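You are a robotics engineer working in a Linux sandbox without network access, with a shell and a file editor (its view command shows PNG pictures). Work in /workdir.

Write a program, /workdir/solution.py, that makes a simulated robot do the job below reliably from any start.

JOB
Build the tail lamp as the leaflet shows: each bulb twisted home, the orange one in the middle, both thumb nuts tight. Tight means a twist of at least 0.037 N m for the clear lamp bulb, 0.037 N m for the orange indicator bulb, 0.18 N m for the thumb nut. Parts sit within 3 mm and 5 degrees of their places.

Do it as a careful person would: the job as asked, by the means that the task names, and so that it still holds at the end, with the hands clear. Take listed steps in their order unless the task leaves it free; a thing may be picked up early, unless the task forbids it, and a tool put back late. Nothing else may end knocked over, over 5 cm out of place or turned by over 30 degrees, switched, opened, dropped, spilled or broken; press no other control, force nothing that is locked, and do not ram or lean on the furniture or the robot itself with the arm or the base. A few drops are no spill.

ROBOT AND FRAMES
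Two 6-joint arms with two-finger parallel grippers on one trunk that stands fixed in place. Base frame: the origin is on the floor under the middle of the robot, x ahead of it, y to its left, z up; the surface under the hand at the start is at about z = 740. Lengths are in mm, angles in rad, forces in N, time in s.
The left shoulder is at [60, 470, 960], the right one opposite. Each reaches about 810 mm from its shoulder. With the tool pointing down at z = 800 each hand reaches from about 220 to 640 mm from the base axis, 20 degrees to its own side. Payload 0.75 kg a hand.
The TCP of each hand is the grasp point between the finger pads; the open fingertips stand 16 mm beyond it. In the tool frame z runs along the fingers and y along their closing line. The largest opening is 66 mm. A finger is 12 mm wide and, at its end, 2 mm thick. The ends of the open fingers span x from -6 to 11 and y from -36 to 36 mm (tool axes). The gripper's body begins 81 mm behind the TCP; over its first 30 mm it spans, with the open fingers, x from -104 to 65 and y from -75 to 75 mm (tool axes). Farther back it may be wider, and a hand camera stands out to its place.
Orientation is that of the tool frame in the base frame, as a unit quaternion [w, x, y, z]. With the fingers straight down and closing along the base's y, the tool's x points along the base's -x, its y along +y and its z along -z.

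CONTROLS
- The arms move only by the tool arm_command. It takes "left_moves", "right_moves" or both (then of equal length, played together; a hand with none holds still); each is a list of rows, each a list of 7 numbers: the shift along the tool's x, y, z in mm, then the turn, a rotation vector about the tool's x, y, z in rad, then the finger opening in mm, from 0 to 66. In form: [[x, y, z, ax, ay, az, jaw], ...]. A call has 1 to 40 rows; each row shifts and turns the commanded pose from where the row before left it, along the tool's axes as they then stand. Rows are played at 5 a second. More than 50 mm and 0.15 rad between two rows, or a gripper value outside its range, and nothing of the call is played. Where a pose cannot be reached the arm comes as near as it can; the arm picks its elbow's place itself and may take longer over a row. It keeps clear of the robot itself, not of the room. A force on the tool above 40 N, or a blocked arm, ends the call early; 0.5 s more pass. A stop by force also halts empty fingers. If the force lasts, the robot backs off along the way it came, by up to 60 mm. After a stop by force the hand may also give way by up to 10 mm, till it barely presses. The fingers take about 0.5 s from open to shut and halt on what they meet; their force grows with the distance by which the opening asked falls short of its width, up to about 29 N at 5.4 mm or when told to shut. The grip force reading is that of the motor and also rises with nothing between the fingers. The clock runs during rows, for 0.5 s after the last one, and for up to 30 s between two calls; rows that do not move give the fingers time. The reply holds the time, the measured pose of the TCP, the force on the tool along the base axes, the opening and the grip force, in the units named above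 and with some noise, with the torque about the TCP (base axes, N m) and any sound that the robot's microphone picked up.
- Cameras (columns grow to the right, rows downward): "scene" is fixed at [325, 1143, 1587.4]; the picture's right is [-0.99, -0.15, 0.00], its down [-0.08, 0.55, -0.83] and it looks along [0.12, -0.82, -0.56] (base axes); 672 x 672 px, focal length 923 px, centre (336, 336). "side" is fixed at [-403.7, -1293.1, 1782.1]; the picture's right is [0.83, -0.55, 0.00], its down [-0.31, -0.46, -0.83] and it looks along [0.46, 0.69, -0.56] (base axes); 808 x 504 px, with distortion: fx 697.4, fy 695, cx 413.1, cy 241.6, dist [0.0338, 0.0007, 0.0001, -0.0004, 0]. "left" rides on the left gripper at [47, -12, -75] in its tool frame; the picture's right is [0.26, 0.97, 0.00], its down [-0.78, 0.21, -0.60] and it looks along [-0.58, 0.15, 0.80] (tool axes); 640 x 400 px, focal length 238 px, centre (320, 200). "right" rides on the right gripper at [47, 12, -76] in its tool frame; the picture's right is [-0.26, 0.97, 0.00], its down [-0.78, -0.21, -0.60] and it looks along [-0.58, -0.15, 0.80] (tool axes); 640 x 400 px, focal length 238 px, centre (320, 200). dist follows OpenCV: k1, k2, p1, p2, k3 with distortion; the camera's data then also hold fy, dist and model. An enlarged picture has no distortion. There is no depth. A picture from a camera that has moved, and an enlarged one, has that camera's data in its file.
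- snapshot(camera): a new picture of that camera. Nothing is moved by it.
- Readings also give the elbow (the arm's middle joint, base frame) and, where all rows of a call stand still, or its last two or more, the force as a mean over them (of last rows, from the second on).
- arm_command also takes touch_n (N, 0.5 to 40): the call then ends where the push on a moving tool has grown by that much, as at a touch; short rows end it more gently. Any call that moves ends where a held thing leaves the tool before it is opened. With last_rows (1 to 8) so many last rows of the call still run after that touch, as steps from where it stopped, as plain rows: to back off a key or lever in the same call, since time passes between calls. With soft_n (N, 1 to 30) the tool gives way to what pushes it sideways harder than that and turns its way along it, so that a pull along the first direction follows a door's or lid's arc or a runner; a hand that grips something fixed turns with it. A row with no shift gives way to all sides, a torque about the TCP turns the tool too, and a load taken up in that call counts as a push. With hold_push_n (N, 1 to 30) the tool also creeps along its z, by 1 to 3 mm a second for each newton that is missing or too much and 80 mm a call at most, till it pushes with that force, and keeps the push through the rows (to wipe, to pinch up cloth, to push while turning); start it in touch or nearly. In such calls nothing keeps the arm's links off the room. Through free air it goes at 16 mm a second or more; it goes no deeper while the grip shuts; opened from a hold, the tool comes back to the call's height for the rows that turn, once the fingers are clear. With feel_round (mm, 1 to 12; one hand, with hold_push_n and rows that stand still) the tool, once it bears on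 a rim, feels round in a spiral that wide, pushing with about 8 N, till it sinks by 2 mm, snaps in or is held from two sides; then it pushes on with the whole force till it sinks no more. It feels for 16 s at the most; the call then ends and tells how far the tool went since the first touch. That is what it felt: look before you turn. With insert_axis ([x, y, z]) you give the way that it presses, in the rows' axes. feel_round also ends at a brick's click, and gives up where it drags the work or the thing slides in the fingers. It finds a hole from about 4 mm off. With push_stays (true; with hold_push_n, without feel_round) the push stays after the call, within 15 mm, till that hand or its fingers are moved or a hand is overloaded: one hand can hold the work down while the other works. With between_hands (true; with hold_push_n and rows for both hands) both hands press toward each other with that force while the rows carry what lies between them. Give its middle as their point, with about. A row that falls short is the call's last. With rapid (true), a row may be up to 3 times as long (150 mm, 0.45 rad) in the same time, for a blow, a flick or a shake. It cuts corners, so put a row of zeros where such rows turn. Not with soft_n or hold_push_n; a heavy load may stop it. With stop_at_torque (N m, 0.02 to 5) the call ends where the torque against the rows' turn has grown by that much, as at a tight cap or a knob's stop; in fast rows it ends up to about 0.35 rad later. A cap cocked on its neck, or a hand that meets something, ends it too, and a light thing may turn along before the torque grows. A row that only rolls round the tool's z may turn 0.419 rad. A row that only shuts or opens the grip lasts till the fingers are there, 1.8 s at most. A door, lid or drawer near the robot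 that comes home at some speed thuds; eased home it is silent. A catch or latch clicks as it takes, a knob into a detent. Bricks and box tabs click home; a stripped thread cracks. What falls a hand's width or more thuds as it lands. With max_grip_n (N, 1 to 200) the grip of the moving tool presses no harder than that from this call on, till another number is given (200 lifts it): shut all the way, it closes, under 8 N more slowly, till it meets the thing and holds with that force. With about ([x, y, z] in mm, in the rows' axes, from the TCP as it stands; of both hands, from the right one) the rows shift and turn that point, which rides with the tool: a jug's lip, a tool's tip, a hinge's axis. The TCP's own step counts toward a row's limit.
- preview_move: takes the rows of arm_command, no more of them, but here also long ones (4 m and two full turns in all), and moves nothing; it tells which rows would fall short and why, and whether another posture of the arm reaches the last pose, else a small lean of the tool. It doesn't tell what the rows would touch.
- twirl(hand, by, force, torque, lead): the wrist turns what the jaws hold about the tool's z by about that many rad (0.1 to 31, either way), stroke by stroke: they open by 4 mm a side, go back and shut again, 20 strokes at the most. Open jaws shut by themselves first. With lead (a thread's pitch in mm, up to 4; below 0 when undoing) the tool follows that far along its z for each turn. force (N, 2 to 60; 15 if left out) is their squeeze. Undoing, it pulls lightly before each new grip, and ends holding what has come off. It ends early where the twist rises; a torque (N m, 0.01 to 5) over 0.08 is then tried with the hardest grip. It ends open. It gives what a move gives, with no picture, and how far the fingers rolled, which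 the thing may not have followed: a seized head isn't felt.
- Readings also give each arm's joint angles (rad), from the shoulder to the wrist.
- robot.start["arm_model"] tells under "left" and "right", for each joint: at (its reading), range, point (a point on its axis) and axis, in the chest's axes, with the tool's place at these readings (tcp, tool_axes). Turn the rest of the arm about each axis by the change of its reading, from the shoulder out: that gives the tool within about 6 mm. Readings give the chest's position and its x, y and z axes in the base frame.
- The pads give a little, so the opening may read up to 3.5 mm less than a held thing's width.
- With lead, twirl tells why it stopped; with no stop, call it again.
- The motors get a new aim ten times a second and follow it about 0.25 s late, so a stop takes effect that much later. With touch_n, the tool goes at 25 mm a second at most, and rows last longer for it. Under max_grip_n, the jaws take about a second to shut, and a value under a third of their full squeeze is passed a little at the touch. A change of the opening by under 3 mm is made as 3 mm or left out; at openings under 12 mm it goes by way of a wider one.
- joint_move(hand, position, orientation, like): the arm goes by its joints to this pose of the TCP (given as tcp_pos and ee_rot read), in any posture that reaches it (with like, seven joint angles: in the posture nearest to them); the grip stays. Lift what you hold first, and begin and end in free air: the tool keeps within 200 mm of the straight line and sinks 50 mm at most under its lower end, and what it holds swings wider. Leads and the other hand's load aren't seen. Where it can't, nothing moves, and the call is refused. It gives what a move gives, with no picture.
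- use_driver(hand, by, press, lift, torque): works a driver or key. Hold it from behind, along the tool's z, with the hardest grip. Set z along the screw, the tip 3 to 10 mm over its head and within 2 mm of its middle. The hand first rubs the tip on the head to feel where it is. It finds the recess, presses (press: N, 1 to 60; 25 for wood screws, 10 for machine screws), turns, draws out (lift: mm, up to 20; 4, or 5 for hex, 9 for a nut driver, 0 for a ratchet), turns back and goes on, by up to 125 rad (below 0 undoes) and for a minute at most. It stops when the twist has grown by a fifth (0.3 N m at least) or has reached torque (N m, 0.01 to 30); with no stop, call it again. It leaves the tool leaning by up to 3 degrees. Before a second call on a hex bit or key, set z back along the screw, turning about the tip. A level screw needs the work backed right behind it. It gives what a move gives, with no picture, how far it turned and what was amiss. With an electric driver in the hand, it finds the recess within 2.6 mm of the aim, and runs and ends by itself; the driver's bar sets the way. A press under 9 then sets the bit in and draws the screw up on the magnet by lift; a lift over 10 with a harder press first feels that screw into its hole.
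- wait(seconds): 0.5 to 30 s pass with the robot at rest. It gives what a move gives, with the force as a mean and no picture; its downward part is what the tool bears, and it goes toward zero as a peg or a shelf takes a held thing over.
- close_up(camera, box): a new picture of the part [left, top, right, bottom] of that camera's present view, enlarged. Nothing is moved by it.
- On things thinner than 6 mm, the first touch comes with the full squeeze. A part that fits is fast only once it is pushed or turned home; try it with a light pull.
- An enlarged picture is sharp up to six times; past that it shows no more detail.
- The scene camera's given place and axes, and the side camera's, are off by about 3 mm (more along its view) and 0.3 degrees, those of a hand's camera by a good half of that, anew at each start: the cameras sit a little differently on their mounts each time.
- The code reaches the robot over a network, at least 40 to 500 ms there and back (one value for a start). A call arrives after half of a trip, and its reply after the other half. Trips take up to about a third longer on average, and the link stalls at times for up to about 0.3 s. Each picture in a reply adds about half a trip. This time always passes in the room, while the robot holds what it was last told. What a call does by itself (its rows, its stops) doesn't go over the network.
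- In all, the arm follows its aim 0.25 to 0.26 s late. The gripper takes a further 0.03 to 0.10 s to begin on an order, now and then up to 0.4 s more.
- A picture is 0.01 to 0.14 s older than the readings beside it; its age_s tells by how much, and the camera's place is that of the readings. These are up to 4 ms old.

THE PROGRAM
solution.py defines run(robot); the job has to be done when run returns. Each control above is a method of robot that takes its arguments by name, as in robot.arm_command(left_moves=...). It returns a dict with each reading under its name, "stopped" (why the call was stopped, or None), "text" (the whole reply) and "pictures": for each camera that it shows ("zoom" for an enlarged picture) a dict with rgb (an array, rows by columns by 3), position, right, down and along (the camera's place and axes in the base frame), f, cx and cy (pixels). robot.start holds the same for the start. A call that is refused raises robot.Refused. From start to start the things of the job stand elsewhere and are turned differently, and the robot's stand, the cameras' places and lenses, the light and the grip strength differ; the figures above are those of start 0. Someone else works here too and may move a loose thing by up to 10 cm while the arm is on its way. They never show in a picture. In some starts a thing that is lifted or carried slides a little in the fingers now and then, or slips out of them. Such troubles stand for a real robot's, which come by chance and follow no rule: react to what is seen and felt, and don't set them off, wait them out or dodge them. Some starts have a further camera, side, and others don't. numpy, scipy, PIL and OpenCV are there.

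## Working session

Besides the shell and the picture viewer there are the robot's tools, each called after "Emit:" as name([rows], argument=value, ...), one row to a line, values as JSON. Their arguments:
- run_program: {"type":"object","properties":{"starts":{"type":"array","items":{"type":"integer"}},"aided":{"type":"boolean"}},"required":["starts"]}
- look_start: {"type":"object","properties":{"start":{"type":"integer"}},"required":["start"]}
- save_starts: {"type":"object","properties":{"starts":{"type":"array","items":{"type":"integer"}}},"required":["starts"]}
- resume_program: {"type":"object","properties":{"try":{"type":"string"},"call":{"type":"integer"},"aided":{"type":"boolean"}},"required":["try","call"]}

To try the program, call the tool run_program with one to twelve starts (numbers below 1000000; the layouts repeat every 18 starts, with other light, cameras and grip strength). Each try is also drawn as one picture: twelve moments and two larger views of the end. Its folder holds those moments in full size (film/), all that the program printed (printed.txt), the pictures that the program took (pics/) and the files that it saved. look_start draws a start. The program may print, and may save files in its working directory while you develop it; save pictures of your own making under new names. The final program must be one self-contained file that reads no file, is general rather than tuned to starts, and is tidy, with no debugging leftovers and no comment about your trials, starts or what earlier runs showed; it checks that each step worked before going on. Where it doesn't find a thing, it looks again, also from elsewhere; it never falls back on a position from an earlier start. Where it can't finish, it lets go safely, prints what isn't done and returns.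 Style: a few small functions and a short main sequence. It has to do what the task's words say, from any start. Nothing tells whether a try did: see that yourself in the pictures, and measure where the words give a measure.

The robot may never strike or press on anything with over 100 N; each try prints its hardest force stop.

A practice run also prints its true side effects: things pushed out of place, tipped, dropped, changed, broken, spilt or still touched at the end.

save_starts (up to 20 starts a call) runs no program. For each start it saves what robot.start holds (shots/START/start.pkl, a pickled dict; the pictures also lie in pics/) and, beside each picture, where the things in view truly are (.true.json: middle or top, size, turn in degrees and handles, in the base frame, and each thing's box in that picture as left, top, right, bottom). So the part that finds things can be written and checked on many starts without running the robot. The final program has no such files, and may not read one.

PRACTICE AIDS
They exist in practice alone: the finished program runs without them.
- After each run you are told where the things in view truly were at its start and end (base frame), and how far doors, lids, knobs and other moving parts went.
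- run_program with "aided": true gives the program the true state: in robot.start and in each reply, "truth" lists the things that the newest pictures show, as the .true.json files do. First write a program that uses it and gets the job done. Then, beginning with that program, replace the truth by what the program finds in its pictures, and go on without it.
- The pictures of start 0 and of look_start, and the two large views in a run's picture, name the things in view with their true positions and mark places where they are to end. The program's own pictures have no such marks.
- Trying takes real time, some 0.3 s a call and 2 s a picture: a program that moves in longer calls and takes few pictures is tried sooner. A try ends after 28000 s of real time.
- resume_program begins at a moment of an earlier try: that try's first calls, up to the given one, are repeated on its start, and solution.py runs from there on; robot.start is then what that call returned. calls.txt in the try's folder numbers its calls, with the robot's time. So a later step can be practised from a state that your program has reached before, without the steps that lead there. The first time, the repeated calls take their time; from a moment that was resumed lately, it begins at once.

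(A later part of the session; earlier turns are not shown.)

```bash
cd /workdir && cat src/a_geom.py src/b_shapes.py src/c_vision.py
```

```text
"""Builds the tail lamp: bulbs, lenses, bezel and thumb nuts, in the leaflet's order.

Poses are 4 x 4 matrices in the base frame; lengths are in mm and angles in rad.
"""
import itertools

import cv2
import numpy as np
from scipy import fft
from scipy.spatial.transform import Rotation

TABLE = 740.0
X, Y, Z = np.eye(3)
DOWN = np.diag([-1.0, 1.0, -1.0, 1.0])
DEG = np.pi / 180


class Trouble(Exception):
    """A step did not work out; the message says what was seen or felt."""


# ---------------------------------------------------------------- geometry

def unit(v):
    return v / np.maximum(np.linalg.norm(v, axis=-1, keepdims=True), 1e-12)


def pose(rotation, position):
    T = np.eye(4)
    T[:3, :3], T[:3, 3] = rotation, position
    return T


def shift(x, y, z):
    return pose(np.eye(3), (x, y, z))


def turn(vector):
    return pose(cv2.Rodrigues(np.asarray(vector, float))[0], 0)


def twist(step):
    """The pose that a shift and a rotation vector, six numbers, stand for."""
    return shift(*step[:3]) @ turn(step[3:])


def untwist(T):
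    return np.r_[T[:3, 3], Rotation.from_matrix(T[:3, :3]).as_rotvec()]


def inverse(T):
    return pose(T[:3, :3].T, -T[:3, :3].T @ T[:3, 3])


def apply(T, points):
    return np.asarray(points, float) @ T[:3, :3].T + T[:3, 3]


def spread(poses, points):
    """The points, placed at each of many poses."""
    return points @ np.swapaxes(poses[..., :3, :3], -1, -2) + poses[..., None, :3, 3]


def flat(x, y, yaw, height=0.0):
    """The pose of a thing that stands level, at a height above the table."""
    return shift(x, y, TABLE + height) @ turn(Z * yaw)


def yaws(count):
    return np.array([turn(Z * 2 * np.pi * k / count) for k in range(count)])


def about(point, rotation):
    return shift(*point) @ rotation @ shift(*-np.asarray(point))


def yaw_of(T):
    return np.arctan2(T[1, 0], T[0, 0])


def angle_between(a, b):
    return np.arctan2(np.linalg.norm(np.cross(a, b)), np.dot(a, b))


def swing(a, b):
    """The shortest turn that takes the direction a to the direction b."""
    return turn(unit(np.cross(a, b)) * angle_between(a, b))


def gap(A, B):
    """Level distance between two poses."""
    return np.linalg.norm(A[:2, 3] - B[:2, 3])


# ---------------------------------------------------------------- the parts' shapes

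PITCH = 67.8
DECK = 20.0
POCKET_FLOOR = 15.0
STUD_X = 135.0
STUD_TOP = 45.5
BEZEL_TOP = 8.0
LENS_TOP = 44.0
NUT_TOP = 16.0
GLASS_RADIUS = 13.2
BULB_FOOT = 35.0
BULB_LEAN = 80 * DEG


def square(half, x=0.0):
    return np.array([[x - half, -half], [x + half, -half], [x + half, half], [x - half, half]])


def circle(radius, x=0.0, sides=36):
    t = np.arange(sides) * 2 * np.pi / sides
    return np.c_[np.cos(t), np.sin(t)] * radius / np.cos(np.pi / sides) + [x, 0]


def mirrored(quarter):
    q = np.array(quarter, float)
    return np.r_[q, q[::-1] * [-1, 1], -q, q[::-1] * [1, -1]]


def lattice(low, high, step):
    """Points on the surface of a box."""
    lines = [np.linspace(a, b, int(np.ceil((b - a) / step)) + 1) for a, b in zip(low, high)]
    points = np.array(list(itertools.product(*lines)))
    return points[np.any((points == low) | (points == high), axis=1)]


def rim(polygon, z, facing=0, step=4.0):
    """Edge samples along a level polygon: point, tangent and the normals of the two faces.

    With facing +1 or -1 it is a wall's upper or lower edge, which counts only where it is
    part of the outline; with 0 it is a line that shows from everywhere.
    """
    samples = []
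    for a, b in zip(polygon, np.roll(polygon, -1, axis=0)):
        along = unit(np.r_[b - a, 0])
        wall = np.cross(along, Z)
        count = max(1, int(np.linalg.norm(b - a) / step))
        for t in (np.arange(count) + 0.5) / count:
            samples.append([[*(a + t * (b - a)), z], along, wall, facing * Z if facing else -wall / 2])
    return np.array(samples)


def walls(polygon, low, high):
    return np.r_[rim(polygon, high, 1), rim(polygon, low, -1)]


def stacked(section, profile):
    """The corners of a convex solid whose section has, at each height, the given size."""
    return np.array([[x, y, z] for z, size in profile for x, y in section(size)])


def silhouette(solids, eye, step):
    """Points along the outline of some convex solids as the eye sees them, and their outward normals."""
    depth = np.linalg.norm(eye)
    axes = swing(Z, -eye / depth + 1e-6)[:3, :3]
    hulls, points, normals = [], [], []
    for solid in solids:
        local = (solid - eye) @ axes
        seen = local[:, :2] * depth / local[:, 2:]
        order = cv2.convexHull(seen.astype(np.float32), returnPoints=False)[:, 0]
        hulls.append(np.c_[solid, seen][np.r_[order, order[0]]])
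    for hull in hulls:
        length = np.r_[0, np.cumsum(np.linalg.norm(np.diff(hull[:, 3:], axis=0), axis=1))]
        behind, ahead = (np.stack([np.interp(np.arange(0, length[-1] - step, step) + d, length, c) for c in hull.T], 1)
                         for d in (0, step / 2))
        point, shows = (behind + ahead) / 2, np.ones(len(ahead), bool)
        for other in (other[:, 3:] for other in hulls if other is not hull):
            inward = np.diff(other, axis=0) @ [[0, 1], [-1, 0]]
            shows &= np.any(point[:, 3:] @ inward.T < np.sum(other[1:] * inward, 1), axis=1)
        points.append(point[shows, :3])
        normals.append(unit(np.cross((ahead - behind)[shows, :3], points[-1] - eye)))
    return points, normals


class Shape:
    """The edges by which a part is seen: fixed lines, and the outline of convex solids."""

    def __init__(self, lines=(), solids=(), step=1.5, dark=False):
        self.lines = np.concatenate([np.empty((0, 4, 3)), *lines])
        self.solids, self.step, self.dark = solids, step, dark

    def outline(self, eye):
        """The edge points that show from the eye, and their outward normals."""
        point, along, face_a, face_b = self.lines.transpose(1, 0, 2)
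        ray = eye - point
        shows = (np.sum(face_a * ray, 1) > 0) != (np.sum(face_b * ray, 1) > 0)
        normal = unit(np.cross(along, ray))
        normal *= np.sign(np.sum(normal * (face_a + face_b), 1))[:, None]
        points, normals = silhouette(self.solids, eye, self.step)
        return np.concatenate([point[shows], *points]), np.concatenate([normal[shows], *normals])


HOUSING_PLAN = mirrored([[151, 21.1], [102, 38.1]])
BEZEL_PLAN = mirrored([[151, 21.1], [126.3, 21.1], [101.7, 38.1]])
POCKETS = [square(32.3, k * PITCH)[::-1] for k in (-1, 0, 1)]
WINDOWS = [square(29.4, k * PITCH)[::-1] for k in (-1, 0, 1)]
EYELETS = [circle(4.7, k * STUD_X, 12)[::-1] for k in (-1, 1)]
RINGS = [edge + 5.05 * k for k in range(4) for edge in (3.1, 6.2)]
GLASS = [(GLASS_RADIUS * np.sin(a), GLASS_RADIUS * np.cos(a)) for a in np.arange(-20, 91, 10) * DEG]
STEM = np.array([apply(T, [[1, 0, z], Z, X + Y / 5, X - Y / 5]) for T in yaws(16) for z in np.arange(-14, -2, 1.5)])

HOUSING = Shape([walls(HOUSING_PLAN, 0, DECK), *(walls(p, POCKET_FLOOR, DECK) for p in POCKETS)], dark=True)
BEZEL = Shape([np.r_[rim(p, BEZEL_TOP), rim(p, 0, -1)] for p in [BEZEL_PLAN, *WINDOWS, *EYELETS]])
BLOCK = Shape([rim(mirrored([[80, 24]]), 17), *(rim(circle(8.75, k * 55, 12), 17) for k in (-1, 0, 1))])
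NUT = Shape([rim(circle(4.2, sides=18), NUT_TOP)], [stacked(circle, [(5, 13.7), (NUT_TOP, 13.7)])])
STUD = Shape([rim(circle(2.5, sides=12), STUD_TOP)], [stacked(circle, [(30, 4), (44, 4), (STUD_TOP, 2.5)])], 1)
LAMP = Shape([rim(HOUSING_PLAN, 0, -1), rim(BEZEL_PLAN, 30, 1)], dark=True)
LENS = Shape([rim(square(25.6), LENS_TOP, step=3), *(rim(circle(r, sides=int(1.5 * r) + 4), 44.4, step=9) for r in RINGS)],
             [stacked(square, [(0, 31.6), (4.5, 31.6)]), stacked(square, [(0, 28.6), (41, 27.8), (LENS_TOP, 25.6)])], 2)
BULB = Shape([STEM, rim(circle(7.5, sides=16), -16)],
             [stacked(circle, [(-BULB_FOOT, 5.5), (-33, 7.6), (-12, 7.6)]), stacked(circle, [(-14.5, 7.6), *GLASS])])

PAD = shift(2, 0, 8)
LYING = shift(0, 0, GLASS_RADIUS) @ turn(Y * BULB_LEAN)


def grips(places):
    """Tool poses with the pads at each place, closing along its y and leaning about it."""
    leans = (-52, -44, -36, -27, -18, -9, 0, 9, 18, 27, 35, 41)
    return np.array([place @ turn(Y * lean * DEG) @ DOWN @ inverse(PAD) for place in places for lean in leans])


class Kind:
    """What a sort of part looks like, how much room it takes and how it can be held.

    Its clearest edges lie at the height `level`, it looks the same from `folds` sides, and a
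    match that scores over `sure` is taken to be it.
    """

    def __init__(self, shape, boxes, level, folds, sure, pads=(np.eye(4),), width=0.0, squeeze=200, resting=np.eye(4)):
        self.shape, self.level, self.folds, self.sure, self.resting = shape, level, folds, sure, resting
        self.boxes = [lattice(low, high, 25) for low, high in boxes]
        self.points = np.concatenate(self.boxes)
        self.radius = np.linalg.norm(apply(resting, self.points)[:, :2], axis=1).max()
        self.zoom = np.clip(60 / self.radius, 1, 2)
        self.turns = np.arange(0, 2 * np.pi / folds, min(4.5 / self.radius, 0.08))
        self.sides = yaws(folds) if folds > 1 else yaws(26)[[0, 1, -1]]
        self.holds, self.width, self.squeeze = inverse(resting) @ grips(pads), width, squeeze


HOUSING_BOXES = [((-115, -38, 0), (115, 38, DECK)), ((-168, -28, 0), (151, 28, DECK)),
                 *(((x - 4, -4, 0), (x + 4, 4, STUD_TOP)) for x in (-STUD_X, STUD_X))]
CROSS_BARS = [S @ turn(Z * np.pi / 2) @ shift(0, PITCH / 2, 11.5) @ F for S in yaws(2) for F in yaws(2)]

HOUSINGS = Kind(HOUSING, HOUSING_BOXES, 18, 2, 0.35)
LAMPS = Kind(LAMP, HOUSING_BOXES, 30, 2, 0.2)
BLOCKS = Kind(BLOCK, [((-80, -24, 0), (80, 24, 17))], 17, 2, 0.4)
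BEZELS = Kind(BEZEL, [((-115, -38, 0), (115, 38, BEZEL_TOP)), ((-151, -21, 0), (151, 21, BEZEL_TOP))], 6, 2, 0.3,
              CROSS_BARS, 8.8)
LENSES = Kind(LENS, [((-32, -32, 0), (32, 32, 5)), ((-28, -28, 0), (28, 28, LENS_TOP))], 42, 4, 0.17,
              [shift(0, 0, 28)], 56.5, 20)
NUTS = Kind(NUT, [((-13, -13, 0), (13, 13, NUT_TOP))], NUT_TOP, 24, 0.5, [shift(0, 0, 12)], 27.5, 20)
BULBS = Kind(BULB, [((-13, -13, -13), (13, 13, 13)), ((-8, -8, -BULB_FOOT), (8, 8, 0))], 11, 1, 0.17,
             shift(0, 0, GLASS_RADIUS + 1) @ yaws(2), 26.0, 15, LYING)


class Part:
    """A part, where it was last seen, and its home in the housing's frame, whose x points away from the plug."""

    def __init__(self, name, kind, colour=None, home=None):
        self.name = f"{colour} {name}" if colour else name
        self.kind, self.colour, self.home = kind, colour, home
        self.pose, self.seated = None, False


def kit():
    """The parts, those that are easiest to tell from the others first."""
    places = (-PITCH, 0, PITCH)
    return [Part("housing", HOUSINGS), Part("bezel", BEZELS, home=shift(0, 0, 22)), Part("bulb block", BLOCKS),
            *(Part("nut", NUTS, home=shift(x, 0, 30.5)) for x in (-STUD_X, STUD_X)),
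            *(Part("lens", LENSES, colour, shift(x, 0, 16)) for x, colour in zip(places, ("red", "orange", "clear"))),
            *(Part("bulb", BULBS, colour, shift(x, 0, 40)) for x, colour in zip(places, ("clear", "orange", "clear")))]


# ---------------------------------------------------------------- pictures

LEVEL = (3, 3, 0.3, 0.003, 0.003, 0.1)
LOOSE = (20, 20, 20, 0.1, 0.1, 0.1)


def sample(image, uv):
    uv = (uv if uv.ndim == 3 else uv[:, None]).astype(np.float32)
    if not uv.size:
        return np.zeros(uv.shape[:2] + image.shape[2:], np.float32)
    return cv2.remap(image, uv[..., 0], uv[..., 1], cv2.INTER_LINEAR, borderMode=cv2.BORDER_CONSTANT)


def stated_camera(picture):
    axes = np.stack([picture["right"], picture["down"], picture["along"]], 1)
    return pose(Rotation.from_matrix(axes).as_matrix(), picture["position"])


class View:
    """A picture with the pose of its camera and a mask of the pixels that can be used."""

    def __init__(self, picture, camera):
        self.camera, self.f = camera, picture["f"]
        self.centre = np.array([picture["cx"], picture["cy"]]) - 0.5
        self.image = cv2.GaussianBlur(picture["rgb"].astype(np.float32), (0, 0), 1.0)
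        self.free = np.zeros(self.image.shape[:2], np.float32)
        self.free[3:-3, 3:-3] = 1
        steps = (self.image[:, 1:] - self.image[:, :-1])[self.image[:, 1:, 1] > 60]
        self.grain = 0.15 + np.median(np.sqrt(np.mean(steps ** 2, -1))) if len(steps) else 1.0

    def project(self, points):
        local = apply(inverse(self.camera), points)
        return local[..., :2] / np.maximum(local[..., 2:], 1.0) * self.f + self.centre

    def hide(self, points, margin=3):
        """Masks the picture of a convex thing."""
        hull = cv2.convexHull(np.clip(self.project(points), -2e4, 2e4).astype(np.int32))
        cv2.fillConvexPoly(self.free, hull, 0)
        cv2.polylines(self.free, [hull], True, 0, 2 * margin + 1)

    def colours(self, points):
        """The colours of those of the points that are in view."""
        uv = self.project(points)
        return sample(self.image, uv)[:, 0][sample(self.free, uv)[:, 0] > 0.9]


def sharp_rise(view, dark, uv, across, soft):
    """How steeply the picture changes at some places, beyond what shading that is `soft` pixels wide explains."""
    def slope(width):
        half = (across * width / 2)[:, None]
        step = (sample(view.image, uv + half) - sample(view.image, uv - half)) / view.grain
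        return (step.mean(2) if dark else np.sqrt(np.mean(step ** 2, 2))) / width
    return slope(1) - np.maximum(slope(soft[:, None]), 0)


def seek_edges(view, shape, T, reach):
    """Looks for an edge within reach (mm) of each point of the shape's outline at the pose T.

    Gives the edges' offsets in pixels, the change of these with a twist of T, the range
    that was searched in pixels, and how clear each edge is, from 0 to 1.
    """
    to_camera = inverse(view.camera) @ T
    point, normal = shape.outline(inverse(to_camera)[:3, 3])
    local = apply(to_camera, point)
    depth = np.maximum(local[:, 2], 1.0)
    across = unit((normal @ to_camera[:3, :3].T)[:, :2])
    span = np.maximum(reach * view.f / depth, 1.5)
    offsets = np.linspace(-1, 1, 41) * span[:, None]
    uv = view.project(apply(T, point))[:, None] + offsets[..., None] * across[:, None]
    seen = (sample(view.free, uv).min(1) > 0.9) & (depth > 20)
    rise = sharp_rise(view, shape.dark, uv, across, np.maximum(5 * view.f / depth, 10))
    before, at, after = rise[:, :-2], rise[:, 1:-1], rise[:, 2:]
    merit = np.sqrt(np.maximum(at, 0)) * (at >= before) * (at > after) * (1 - 0.5 * np.linspace(-1, 1, 39) ** 2)
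    best = np.arange(len(point)), merit.argmax(1)
    bend = np.minimum((before - 2 * at + after)[best], -1e-6)
    offset = offsets[:, 1:-1][best] + np.clip((before - after)[best] / bend / 2, -1, 1) * span / 20
    clear = np.clip((at[best] - 1.5) / 2.5, 0, 1) * (merit[best] > 0)
    pull = np.c_[across, -np.sum(across * local[:, :2], 1) / depth] * (view.f / depth)[:, None] @ to_camera[:3, :3]
    return offset[seen], np.c_[pull, np.cross(point, pull)][seen], span[seen], clear[seen]


class Fit:
    """A shape's pose, moved from a guess on to the edges in some views.

    slack holds how far the guess may be off, along and about each axis of the frame.
    """

    def __init__(self, shape, views, guess, slack=LEVEL, reach=4, frame=np.eye(4)):
        axes = np.kron(np.eye(2), (inverse(frame) @ guess)[:3, :3])
        self.pose, prior = guess, axes.T @ np.diag(np.array(slack, float) ** -2) @ axes
        for reach in [r for r in (8, 6, 4, 3, 2, 1.2, 0.8) if r <= reach]:
            found = [seek_edges(view, shape, self.pose, reach) for view in views]
            offset, change, span, clear = map(np.concatenate, zip(*found))
            strayed, step = untwist(inverse(guess) @ self.pose), np.zeros(6)
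            for width in (1, 0.6, 0.35, 0.25):
                miss = (offset - change @ step) / span
                weight = clear / (1 + (miss / width) ** 2) ** 2 * (2 / span) ** 2
                self.information = change.T @ (change * weight[:, None])
                step = np.linalg.solve(self.information + prior, change.T @ (weight * offset) - prior @ strayed)
            self.pose = self.pose @ twist(step)
        self.count, self.support = len(miss), np.sum(clear * (np.abs(miss) < 0.5))
        self.quality = self.support / (self.count + 5)


def best_fit(shape, views, guesses, *options):
    """The fit from the first guess, unless that from another is clearly better."""
    fits = [Fit(shape, views, T, *options) for T in guesses]
    return max(fits, key=lambda fit: fit.quality + 0.05 * (fit is fits[0]))


class Plan:
    """The edges in some views, laid on to a level grid of 1 mm cells at a height above the table.

    Each edge is a complex number whose angle is twice that of the edge and whose size is 1 at most.
    """

    def __init__(self, views, low, high, height):
        self.low = np.array(low, float)
        shape = [fft.next_fast_len(int(n)) for n in np.subtract(high, low)]
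        grid = np.dstack([*(np.indices(shape) + self.low[:, None, None]), np.full(shape, TABLE + height)])
        total, self.seen = np.zeros(shape, np.complex64), np.zeros(shape, np.float32)
        for view in views:
            uv = view.project(grid)
            image = sample(view.image, uv)
            slope = (cv2.Sobel(image, -1, 0, 1) + 1j * cv2.Sobel(image, -1, 1, 0)) / (8 * view.grain)
            shading = np.hypot(cv2.blur(slope.real, (7, 7)), cv2.blur(slope.imag, (7, 7)))
            slope *= 2 * np.maximum(1 - shading / (np.abs(slope) + 1e-6), 0)
            ray = grid - view.camera[:3, 3]
            weight = cv2.erode(sample(view.free, uv), np.ones((3, 3))) * (ray[..., 2] ** 2 / np.sum(ray ** 2, -1)) ** 2
            total += weight * np.mean(slope ** 2, -1) / (np.mean(np.abs(slope) ** 2, -1) + 9)
            self.seen += weight
        self.edges = total / (self.seen + 1e-3)

    def search(self, shape, resting, yaws, count):
        """The best matches of a shape that lies in its resting pose, as (score, pose)."""
        point, normal = shape.outline(apply(inverse(resting), Z * 1e5))
        spectrum, scores = fft.fft2(self.edges), []
        for yaw in yaws:
            T = turn(Z * yaw) @ resting
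            template = np.zeros_like(self.edges)
            cell, out = np.round(apply(T, point)).astype(int), normal @ T[:3, :3].T
            np.add.at(template, (cell[:, 0], cell[:, 1]), (out[:, 0] + 1j * out[:, 1]) ** 2 / len(point))
            scores.append(fft.ifft2(spectrum * np.conj(fft.fft2(template))).real)
        best, which, matches = np.max(scores, 0), np.argmax(scores, 0), []
        for _ in range(count):
            i, j = np.unravel_index(best.argmax(), best.shape)
            matches.append((float(best[i, j]), flat(*(self.low + (i, j)), yaws[which[i, j]]) @ resting))
            cv2.circle(best, (int(j), int(i)), 15, -1, -1)
        return matches


def nearest_views(views, point, count=3):
    def remoteness(view):
        return np.linalg.norm((view.camera[:3, 3] - point) * (1, 1, 0.5)) + 1e4 * (not len(view.colours([point])))
    return sorted(views, key=remoteness)[:count]


def candidates(kind, views, low, high, count, slack=LEVEL, reach=4, floor=0.0):
    """Places within a level box where a kind of part may lie, as (score, fit), the likeliest first."""
    resting = shift(0, 0, floor) @ kind.resting
    matches = Plan(views, low, high, floor + kind.level).search(kind.shape, resting, kind.turns, count)
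    fits = [Fit(kind.shape, nearest_views(views, T[:3, 3]), T, slack, reach) for _, T in matches]
    return sorted(((score * fit.quality, fit) for (score, _), fit in zip(matches, fits)), key=lambda found: -found[0])


def track(kind, views, T, slack=LEVEL):
    """A fit of a long part that lies about as it did at T."""
    near = Plan(views, T[:2, 3] - 240, T[:2, 3] + 240, kind.level)
    matches = near.search(kind.shape, kind.resting, yaw_of(T) + np.arange(-10, 11, 2) * DEG, 3)
    return best_fit(kind.shape, views, [T] + [match for _, match in matches], slack, 8)


def colour_of(view, point):
    colours = view.colours(point + np.c_[circle(8, sides=12), np.zeros(12)])
    red, green, blue = np.median(colours, 0) if len(colours) else (0, 0, 0)
    if red - blue < 0.3 * red:
        return "clear"
    return "red" if green - blue < 0.25 * (red - blue) else "orange" if red else "unseen"
```

```bash
cd /workdir && cat src/d_arm.py src/e_plan.py
```

```text
# ---------------------------------------------------------------- the arms

UPPER_ARM, FOREARM, HAND = 305.85, 300.0, 199.8
OPEN = 66.0

# From the shoulder to the TCP: the part of a twist that each link moves along, its nominal
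# length, the joint that turns it, and how far the real arm may differ.
LINKS = [(0, 0, None, 8), (1, 0, None, 8), (2, 0, None, 5), (3, 0, None, .005), (4, 0, None, .005),
         (5, 0, 0, .03), (0, 0, None, 1.5), (4, 0, 1, .01), (2, UPPER_ARM, None, 1.5),
         (3, 0, None, .002), (5, 0, None, .002), (4, 0, 2, .01), (2, FOREARM, None, 1.5),
         (1, 0, None, 1), (5, 0, 3, .07), (0, 0, None, .5), (4, 0, 4, .05), (1, 0, None, .5),
         (3, 0, None, .002), (5, 0, 5, .07), (2, HAND, None, .2)]
DOUBT = np.r_[[link[3] for link in LINKS], 1.5, 1.5, 2.5, .003, .003, .003]
JOINT_LINKS = [i for i, link in enumerate(LINKS) if link[2] is not None]
JOINT_LOW = np.array([-2.6, -1.5, 0.22, -2.0, 0.25, -2.9])
JOINT_HIGH = np.array([2.6, 1.39, 2.8, 2.0, 2.1, 2.9])
FRICTION_LAG = np.array([.006, .014, .007, .0025, .002, .007])


def chain(shoulder, joints, errors):
    """The TCP's pose, and the pose of each link on the way to it."""
    T, links = shift(*shoulder), []
    for (part, length, joint, _), error in zip(LINKS, errors):
        amount = length + error + (0 if joint is None else joints[joint])
        T = T @ (shift(*np.eye(3)[part] * amount) if part < 3 else turn(np.eye(3)[part - 3] * amount))
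        links.append(T)
    return T, links


def link_twists(links, T):
    """How the pose T, in its own axes, moves with each link."""
    local = inverse(T) @ np.array(links)
    part = np.array([link[0] for link in LINKS])
    axis = local[np.arange(len(links)), :3, part % 3]
    turning = (part >= 3)[:, None]
    return np.c_[np.where(turning, np.cross(local[:, :3, 3], axis), axis), axis * turning].T


def damped_solve(J, miss, weights, damping):
    J = J * np.array(weights)[:, None]
    return np.linalg.solve(J.T @ J + damping ** 2 * np.eye(J.shape[1]), J.T @ (miss * weights))


def nominal_joints(shoulder, T):
    """Joint angles for one pose or many, elbow up; a pose that is too far gives a straight elbow."""
    wrist = T[..., :3, 3] - HAND * T[..., :3, 2] - shoulder
    far = np.clip(np.linalg.norm(wrist, axis=-1), 20, UPPER_ARM + FOREARM - 0.01)
    upper = (np.arccos(unit(wrist)[..., 2])
             - np.arccos((UPPER_ARM ** 2 + far ** 2 - FOREARM ** 2) / (2 * UPPER_ARM * far)))
    elbow = np.arccos((far ** 2 - UPPER_ARM ** 2 - FOREARM ** 2) / (2 * UPPER_ARM * FOREARM))
    level, pitch = unit(wrist * (1, 1, 0)), (upper + elbow)[..., None]
    side, ahead = np.cross(Z, level), level * np.sin(pitch) + Z * np.cos(pitch)
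    M = np.stack([np.cross(side, ahead), side, ahead], -2) @ T[..., :3, :3]
    return np.stack([np.arctan2(wrist[..., 1], wrist[..., 0]), upper, elbow, np.arctan2(M[..., 1, 2], M[..., 0, 2]),
                     np.arccos(np.clip(M[..., 2, 2], -1, 1)), np.arctan2(M[..., 2, 1], -M[..., 2, 0])], -1)


def finger(jaw, side):
    """Points along the edges of one finger, in the tool frame."""
    sections = ((-4, 9, 16, 2), (-7, 12, 8, 5), (-11, 15, -2, 10), (-15, 18, -13, 15), (-19, 21, -25, 21),
                (-25, 27, -40, 27), (-29, 27, -55, 27))
    return np.array([[x, side * (jaw / 2 + y), z] for *xs, z, thick in sections for x in xs for y in (0, thick)])


GRIPPER_BODY = np.r_[lattice((-21, -76, -98), (21, 76, -70), 28), lattice((-119, -24, -135), (-85, 24, -92), 48),
                     lattice((-85, -24, -135), (-25, 24, -100), 48), lattice((42, -24, -92), (63, 24, -68), 24)]


class Arm:
    """One arm. Its methods take and give true poses; `errors` links them to the readings."""

    def __init__(self, robot, side):
        self.robot, self.side = robot, side
        self.outward = 1 if side == "left" else -1
        self.shoulder = np.add(robot.start["chest position"], robot.start["arm_model"][side]["point"][1])
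        self.errors = np.zeros(len(DOUBT))
        self.jaw, self.load, self.in_hand = OPEN, None, np.eye(4)
        self.lag = self.trail = np.zeros(6)
        self.note(robot.start, halted=True)
        self.mount = inverse(self.reading) @ stated_camera(robot.start["pictures"][side])

    def note(self, reply, halted):
        """Takes in new readings, and keeps track of how far friction holds each joint back."""
        w, x, y, z = reply[self.side + "_ee_rot"]
        self.reading = pose(Rotation.from_quat([x, y, z, w]).as_matrix(), reply[self.side + "_tcp_pos"])
        self.width, self.reply = reply[self.side + "_width"], reply
        self.push, self.torque = reply[self.side + "_force"][2], reply[self.side + "_moment"][2]
        if self.load:
            self.load.pose = self.tcp @ self.in_hand
        if halted:
            self.aim = self.reading
        trail = nominal_joints(self.shoulder, self.aim) - nominal_joints(self.shoulder, self.reading)
        self.lag, self.trail = np.clip(self.lag + trail - self.trail, -FRICTION_LAG, FRICTION_LAG), trail

    @property
    def tcp(self):
        return chain(self.shoulder, nominal_joints(self.shoulder, self.reading), self.errors)[0]

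    @property
    def eye(self):
        """The hand camera's true pose in the tool frame."""
        return self.mount @ twist(self.errors[-6:])

    def as_read(self, T):
        """The reading at which the TCP is truly at T."""
        joints = self.joints(T)
        for _ in range(3):
            there, links = chain(self.shoulder, joints, self.errors)
            joints = joints + damped_solve(link_twists(links, there)[:, JOINT_LINKS], untwist(inverse(there) @ T),
                                           [1, 1, 1, 100, 100, 100], 12)
        return chain(self.shoulder, joints, 0 * self.errors)[0]

    def joints(self, poses):
        """Nearly the joint readings at true poses."""
        return nominal_joints(self.shoulder + self.errors[:3], poses) - self.errors[JOINT_LINKS]

    def strain(self, poses):
        """A cost that grows toward the joints' limits and is infinite beyond them."""
        joints = self.joints(poses)
        room = np.minimum(joints - JOINT_LOW, JOINT_HIGH - joints)
        return np.where(room > 0, 3 * np.exp(-np.abs(room) / 0.2), np.inf).sum(-1)

    def bulk(self, jaw=None, loaded=True):
        """Points on the gripper and on what it holds, in the tool frame."""
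        jaw = max(self.jaw, self.width) if jaw is None else jaw
        load = [apply(self.in_hand, self.load.kind.points)] if self.load and loaded else []
        return np.concatenate([finger(jaw, -1), finger(jaw, 1), GRIPPER_BODY, *load])

    def rows_to(self, aim, step):
        """Rows that take the commanded pose straight to a new one."""
        move, self.aim = untwist(inverse(self.aim) @ aim), aim
        count = int(max(np.linalg.norm(move[:3]) / step, np.linalg.norm(move[3:]) / 0.14)) + 1
        move /= count
        return [[*map(float, move[:3] @ turn(move[3:] * i)[:3, :3]), *map(float, move[3:]), float(self.jaw)]
                for i in range(count)]

    def unload(self):
        part, self.load, self.in_hand = self.load, None, np.eye(4)
        return part

    def miss(self, T):
        """The shift and turn that take the load, or else the TCP, to where it is with the tool at T."""
        now, wanted = self.tcp @ self.in_hand, T @ self.in_hand
        return np.r_[wanted[:3, 3] - now[:3, 3], untwist(wanted @ inverse(now))[3:]]

    def corrected_aim(self, miss):
        """The commanded pose that makes up for a miss; the wrist, which has least friction, does the fine part."""
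        now, links = chain(self.shoulder, nominal_joints(self.shoulder, self.reading), self.errors)
        J = link_twists(links, shift(*(now @ self.in_hand)[:3, 3]))[:, JOINT_LINKS]
        step = damped_solve(J, miss, [1, 1, 1, 100, 100, 100], 20)
        step[:3] *= np.abs(step[:3]) * np.linalg.norm(J[:3, :3], axis=0) > 1
        step[3:] = damped_solve(J[:, 3:], miss - J[:, :3] @ step[:3], [1, 1, 0.2, 20, 20, 60], 5)
        way = np.clip(step / 0.003, -1, 1)
        take_up = np.maximum((0.7 * FRICTION_LAG * way - self.lag) * np.sign(way), 0) * way
        joints = nominal_joints(self.shoulder, self.aim) + 0.85 * step + take_up - 0.5 * self.lag * (step == 0)
        return chain(self.shoulder, joints, 0 * self.errors)[0]

    def look(self, at=None, zoom=1.0):
        """A view from the hand camera, enlarged round a point, with the fingers masked."""
        if zoom == 1:
            picture = self.robot.snapshot(camera=self.side)["pictures"][self.side]
        else:
            whole = View(self.robot.start["pictures"][self.side], self.tcp @ self.eye)
            picture = enlarged(self.robot, self.side, whole, at, zoom)
        self.reading = stated_camera(picture) @ inverse(self.mount)
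        view = View(picture, self.tcp @ self.eye)
        for side in (-1, 1):
            view.hide(apply(self.tcp, finger(self.width, side)), int(4 * zoom))
        return view


def enlarged(robot, camera, whole, at, zoom):
    size = np.array(whole.free.shape[::-1])
    half = size / zoom / 2
    middle = np.clip(whole.project(at), half, size - half)
    box = [int(round(v)) for v in (*(middle - half), *(middle + half))]
    return robot.close_up(camera=camera, box=box)["pictures"]["zoom"]


def drive(arm, aims, step=25.0, rest=2, **options):
    """Takes an arm through commanded poses; it is trouble if it is stopped or loses its load."""
    rows = [row for aim in aims for row in arm.rows_to(aim, step)] + [[0, 0, 0, 0, 0, 0, float(arm.jaw)]] * rest
    for first in range(0, len(rows), 40):
        reply = arm.robot.arm_command(**{arm.side + "_moves": rows[first:first + 40]}, **options)
        arm.note(reply, halted=reply["stopped"])
        if arm.load and arm.width < arm.load.kind.width / 3:
            raise Trouble(f"the {arm.unload().name} slipped out of the fingers")
        if reply["stopped"]:
            raise Trouble(reply["stopped"])


def set_jaw(arm, jaw, **options):
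    arm.jaw = jaw
    drive(arm, [], **options)


def glide(arm, T):
    """Moves straight to a nearby pose, first taking up the slack that friction leaves in each joint."""
    now, aim, goal = (nominal_joints(arm.shoulder, P) for P in (arm.reading, arm.aim, arm.as_read(T)))
    way = np.clip((goal - now) / 0.01, -1, 1)
    taut = aim + 0.8 * FRICTION_LAG * way - arm.lag * np.abs(way)
    drive(arm, [chain(arm.shoulder, joints, 0 * arm.errors)[0] for joints in (taut, taut + goal - now)], 10)


def rise(arm, height):
    glide(arm, shift(0, 0, height) @ arm.tcp)


def settle(arm, T, across=1.0, height=1.5):
    """Corrects what friction and sag leave, until the hand is this near the pose T."""
    for _ in range(20):
        miss = arm.miss(T)
        errors = [np.hypot(*miss[:2]) / across, miss[2] / height, np.hypot(*miss[3:5]) / 0.025, miss[5] * 60 / across]
        if np.abs(errors).max() < 1 or arm.push > 22:
            break
        drive(arm, [arm.corrected_aim(np.clip(miss, -6, 6))])
    if np.abs(errors).max() > 3:
        raise Trouble(f"the {arm.side} hand stays {np.linalg.norm(miss[:3]):.0f} mm off its aim")


def descend(arm, T, across=1.0):
    """Lines the hand up over the pose T and takes it straight down there."""
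    over = shift(0, 0, max(-arm.miss(T)[2], 0)) @ T
    glide(arm, over)
    settle(arm, over, 2, 9)
    glide(arm, shift(0, 0, 2) @ T)
    settle(arm, T, across)


def lower(arm, T):
    """Goes down toward the pose T in small steps until something bears the hand. Tells how far above T it is."""
    above, stalls = -arm.miss(T)[2], 0
    while above > 0.5 and stalls < (3 if arm.push > 8 else 5):
        drive(arm, [arm.corrected_aim(np.maximum(arm.miss(T), [-9, -9, -3, -1, -1, -1]))])
        now = -arm.miss(T)[2]
        above, stalls = min(now, above), stalls + 1 if now > above - 0.7 else 0
    return above


def shove(arm, T, ways):
    """Edges the hand to the pose T or past it; along each of the ways it ends as far on as it has been."""
    for _ in range(10):
        drive(arm, [arm.corrected_aim(np.clip(arm.miss(T), -3, 3))])
        short = ways @ arm.miss(T)[:3]
        if short.max() < 0.4:
            break
        T = shift(*np.maximum(-short, 0) @ ways) @ T


# ---------------------------------------------------------------- the bench and the ways across it

CELL = 2.0
MAP_LOW, MAP_CELLS = np.array([-200.0, -900.0]), np.array([600, 900])
STAND = np.array([[x, y, 835.0] for x in (-190, 175) for y in (-610, 610)])


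class Heights:
    """The height of the table and of what stands on it, each thing widened by a margin."""

    def __init__(self, parts, margin):
        self.map = np.full(MAP_CELLS, TABLE, np.float32)
        solids = [apply(part.pose, box) for part in parts for box in part.kind.boxes] + [STAND]
        for solid in sorted(solids, key=lambda points: points[:, 2].max()):
            cells = np.round((solid[:, :2] - MAP_LOW) / CELL).astype(np.int32)
            cv2.fillConvexPoly(self.map, cv2.convexHull(cells[:, ::-1].copy()), solid[:, 2].max())
        size = 2 * round(margin / CELL) + 1
        self.map = cv2.dilate(self.map, cv2.getStructuringElement(cv2.MORPH_ELLIPSE, (size, size)))

    def headroom(self, poses, points):
        """How far the points, placed at each pose, could sink before one of them touches."""
        placed = spread(poses, points)
        cells = np.clip((placed[..., :2] - MAP_LOW) / CELL + 0.5, 0, MAP_CELLS - 1).astype(int)
        return (placed[..., 2] - self.map[cells[..., 0], cells[..., 1]]).min(-1)


class Bench:
    """The robot's arms, the parts, and from where to where ahead of the robot the bench is known to be free."""

    def __init__(self, robot):
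        self.robot, self.arms, self.parts = robot, [Arm(robot, "left"), Arm(robot, "right")], kit()
        self.housing, self.heading, self.busy = self.parts[0], Y, set(self.arms)
        self.front, self.back = 400.0, 570.0

    def all(self, kind):
        return [part for part in self.parts if part.kind is kind]

    def missing(self):
        return [part for part in self.parts if part.pose is None and not part.seated]

    def heights(self, margin, without=None):
        ignored = [without, *(arm.load for arm in self.arms)]
        return Heights([part for part in self.parts if part.pose is not None and part not in ignored], margin)

    def move_lamp(self, T):
        """Notes the housing's pose, whichever end of it T has first, and with it those of the parts in it."""
        self.housing.pose = T if T[:3, 0] @ self.heading > 0 else T @ turn(Z * np.pi)
        for part in self.parts:
            if part.seated:
                part.pose = self.housing.pose @ part.home

    def nearest_arm(self, point):
        return min(self.arms, key=lambda arm: np.linalg.norm(point - arm.shoulder))

    def other(self, arm):
        return self.arms[1 - self.arms.index(arm)]


def route(arm, goal):
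    """Poses from the hand to a goal: turning as the joints would, along a straight line where that can be done."""
    start, end = (nominal_joints(arm.shoulder, T) for T in (arm.reading, arm.as_read(goal)))
    count = int(np.max(np.abs(end - start) * [2.4, 2, 1.5, 1.2, 1.2, 1]) / 0.12) + 2
    curved = np.array([chain(arm.shoulder, q, arm.errors)[0] for q in np.linspace(start, end, count)])
    straight = curved.copy()
    straight[:, :3, 3] = np.linspace(curved[0, :3, 3], curved[-1, :3, 3], count)
    return straight if np.isfinite(arm.strain(straight[1:-1])).all() else curved


def travel(bench, arm, goal, headroom=20.0):
    """Takes the hand over whatever is in its way to a goal, or to as low above it as leaves that headroom."""
    path, heights = route(arm, goal), bench.heights(20)
    if not arm.load:
        heights.map = np.maximum(heights.map, TABLE + LENS_TOP)
    need = np.maximum(headroom - heights.headroom(path, arm.bulk()), 0)
    need = np.minimum(np.maximum.accumulate(need), np.maximum.accumulate(need[::-1])[::-1])
    apart = np.abs(np.subtract.outer(*[np.arange(len(need))] * 2))
    end = shift(0, 0, need[-1]) @ path[-1]
    path[:, 2, 3] += np.max(need - 8 * np.maximum(apart - 1, 0), axis=1)
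    bench.busy.add(arm)
    drive(arm, map(arm.as_read, [*path, end]), 30 if arm.load else 45)


def park(bench, arm):
    if arm in bench.busy:
        travel(bench, arm, flat(330, arm.outward * 600, arm.outward * 0.4, 260) @ DOWN, 40)
        bench.busy.remove(arm)


def take_turn(bench, arm):
    """Gets the other arm out of this one's way."""
    park(bench, bench.other(arm))
    return arm


class Effort:
    """Rates tool poses for an arm: near joint limits, things or the back of the bench is bad, touching is ruled out."""

    def __init__(self, bench, without=None):
        self.close, self.near = bench.heights(2, without), bench.heights(8, without)
        self.back = bench.back

    def __call__(self, arm, poses, jaw):
        cost = np.maximum(arm.strain(poses), arm.strain(shift(0, 0, 60) @ poses)) + 4 * (1 + poses[..., 2, 2])
        within = np.isfinite(cost)
        poses, bulk = poses[within], arm.bulk(jaw, loaded=False)
        back = np.max(spread(poses, GRIPPER_BODY[::5]) @ [1, 0, -0.5], axis=-1, initial=0) + 0.5 * TABLE
        cost[within] += (np.where((self.close.headroom(poses, bulk) < -2) | (back > self.back), np.inf, 0)
                         + 3 * (self.near.headroom(poses, bulk) < -2) + np.maximum(back + 40 - self.back, 0) / 20)
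        return cost


def viewpoints(arm, target, distances, slants):
    """Tool poses from which the hand camera has the target in the clear part of its picture."""
    aimed = swing(arm.eye[:3, :3] @ unit(np.array([0, -0.42, 1])), Z) @ shift(*-arm.eye[:3, 3])
    tilts = [side @ turn(Y * slant * DEG) for slant in slants for side in yaws(12 if slant else 1)]
    return np.concatenate([shift(*target) @ tilt @ yaws(12) @ DOWN @ shift(0, 0, -distance) @ aimed
                           for distance in distances for tilt in tilts])


def look_at(bench, arm, points, distance, zoom=1.0, unlike=()):
    """A view of some points from as nearly above as the hand goes, and from another side than some earlier views."""
    target = np.mean(points, 0)
    poses = viewpoints(arm, target, (distance, 1.7 * distance), (0, 15, 30, 45, 60))
    rays, local = (poses @ arm.eye)[:, :3, 3] - target, spread(np.linalg.inv(poses @ arm.eye), np.array(points))
    cut_off = np.any(np.abs(local[..., :2] / local[..., 2:] + (0, 0.35)) > (1.3, 0.45), axis=-1).mean(1)
    moved = np.abs(arm.joints(poses) - arm.joints(arm.tcp))[:, 3:].sum(1)
    slant, far = np.arccos(unit(rays)[:, 2].clip(max=1)), np.linalg.norm(rays, axis=1) / distance
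    cost = Effort(bench)(arm, poses, OPEN) + 7 * slant + 12 * far + 15 * cut_off + moved / 2
    for view in unlike:
        cost += 20 * (unit(rays) @ unit(view.camera[:3, 3] - target) > np.cos(35 * DEG))
    if not np.isfinite(cost.min()):
        raise Trouble(f"no hand camera can be taken near {np.round(target)}")
    take_turn(bench, arm).jaw = OPEN
    travel(bench, arm, poses[cost.argmin()])
    return arm.look(target, zoom)


def opening(kind):
    return min(kind.width + 14, OPEN)


def pick_costs(bench, effort, kind, T):
    """The effort of each arm, hold and side for taking or putting a part at one pose or many."""
    poses = T[..., None, None, :, :] @ kind.sides @ kind.holds[:, None]
    return np.stack([effort(arm, poses, opening(kind)) for arm in bench.arms], -3)


def seat_costs(bench, effort, kind, seats):
    """The effort of each arm and hold for putting a part at each of its seats."""
    return np.stack([effort(arm, seats @ kind.holds[:, None], kind.width + 5) for arm in bench.arms])


def free_spots(bench, part):
    """Poses on the table, among the other parts, where a part can be put down for a new grip."""
    grid = itertools.product(np.arange(bench.front + 30, bench.back - 20, 35), np.arange(-280, 281, 35))
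    count = max(12 // part.kind.folds, 1)
    spots = np.array([flat(x, y, 2 * np.pi * k / count / part.kind.folds) for x, y in grid for k in range(count)])
    spots = spots @ part.kind.resting
    on_table = spread(spots, part.kind.points)[..., 0].min(-1) > bench.front
    spots = spots[on_table & (bench.heights(22, part).headroom(spots, part.kind.points) > -4)]
    return spots[np.random.default_rng(0).permutation(len(spots))[:250]]


def plan(bench, part, seats):
    """Chooses the arm and the tool pose to take a part with.

    Where no single grip gets it to one of its seats, it also gives a spot to put it down on the way.
    """
    effort, kind, spot = Effort(bench, part), part.kind, None
    here, seated = pick_costs(bench, effort, kind, part.pose), seat_costs(bench, effort, kind, seats).min(-1)
    total = here + seated[..., None]
    if total.min() > 9 and len(spots := free_spots(bench, part)):
        there = pick_costs(bench, effort, kind, spots).min(-1)
        way = np.array([gap(part.pose, T) + gap(T, seats[0]) for T in spots]) - gap(part.pose, seats[0])
        onward = np.minimum((there + seated).min((1, 2)), 30 + np.array([gap(T, seats[0]) for T in spots]) / 20)
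        relay = (here.min(-1) + there).min((1, 2)) + onward + way / 100 + 4
        if relay.min() < total.min():
            spot, total = spots[relay.argmin()], here + there[relay.argmin()][..., None]
    if not np.isfinite(total.min()):
        raise Trouble(f"no hand can get at the {part.name}")
    arm, hold, side = np.unravel_index(total.argmin(), total.shape)
    return bench.arms[arm], kind.sides[side], kind.holds[hold], spot
```

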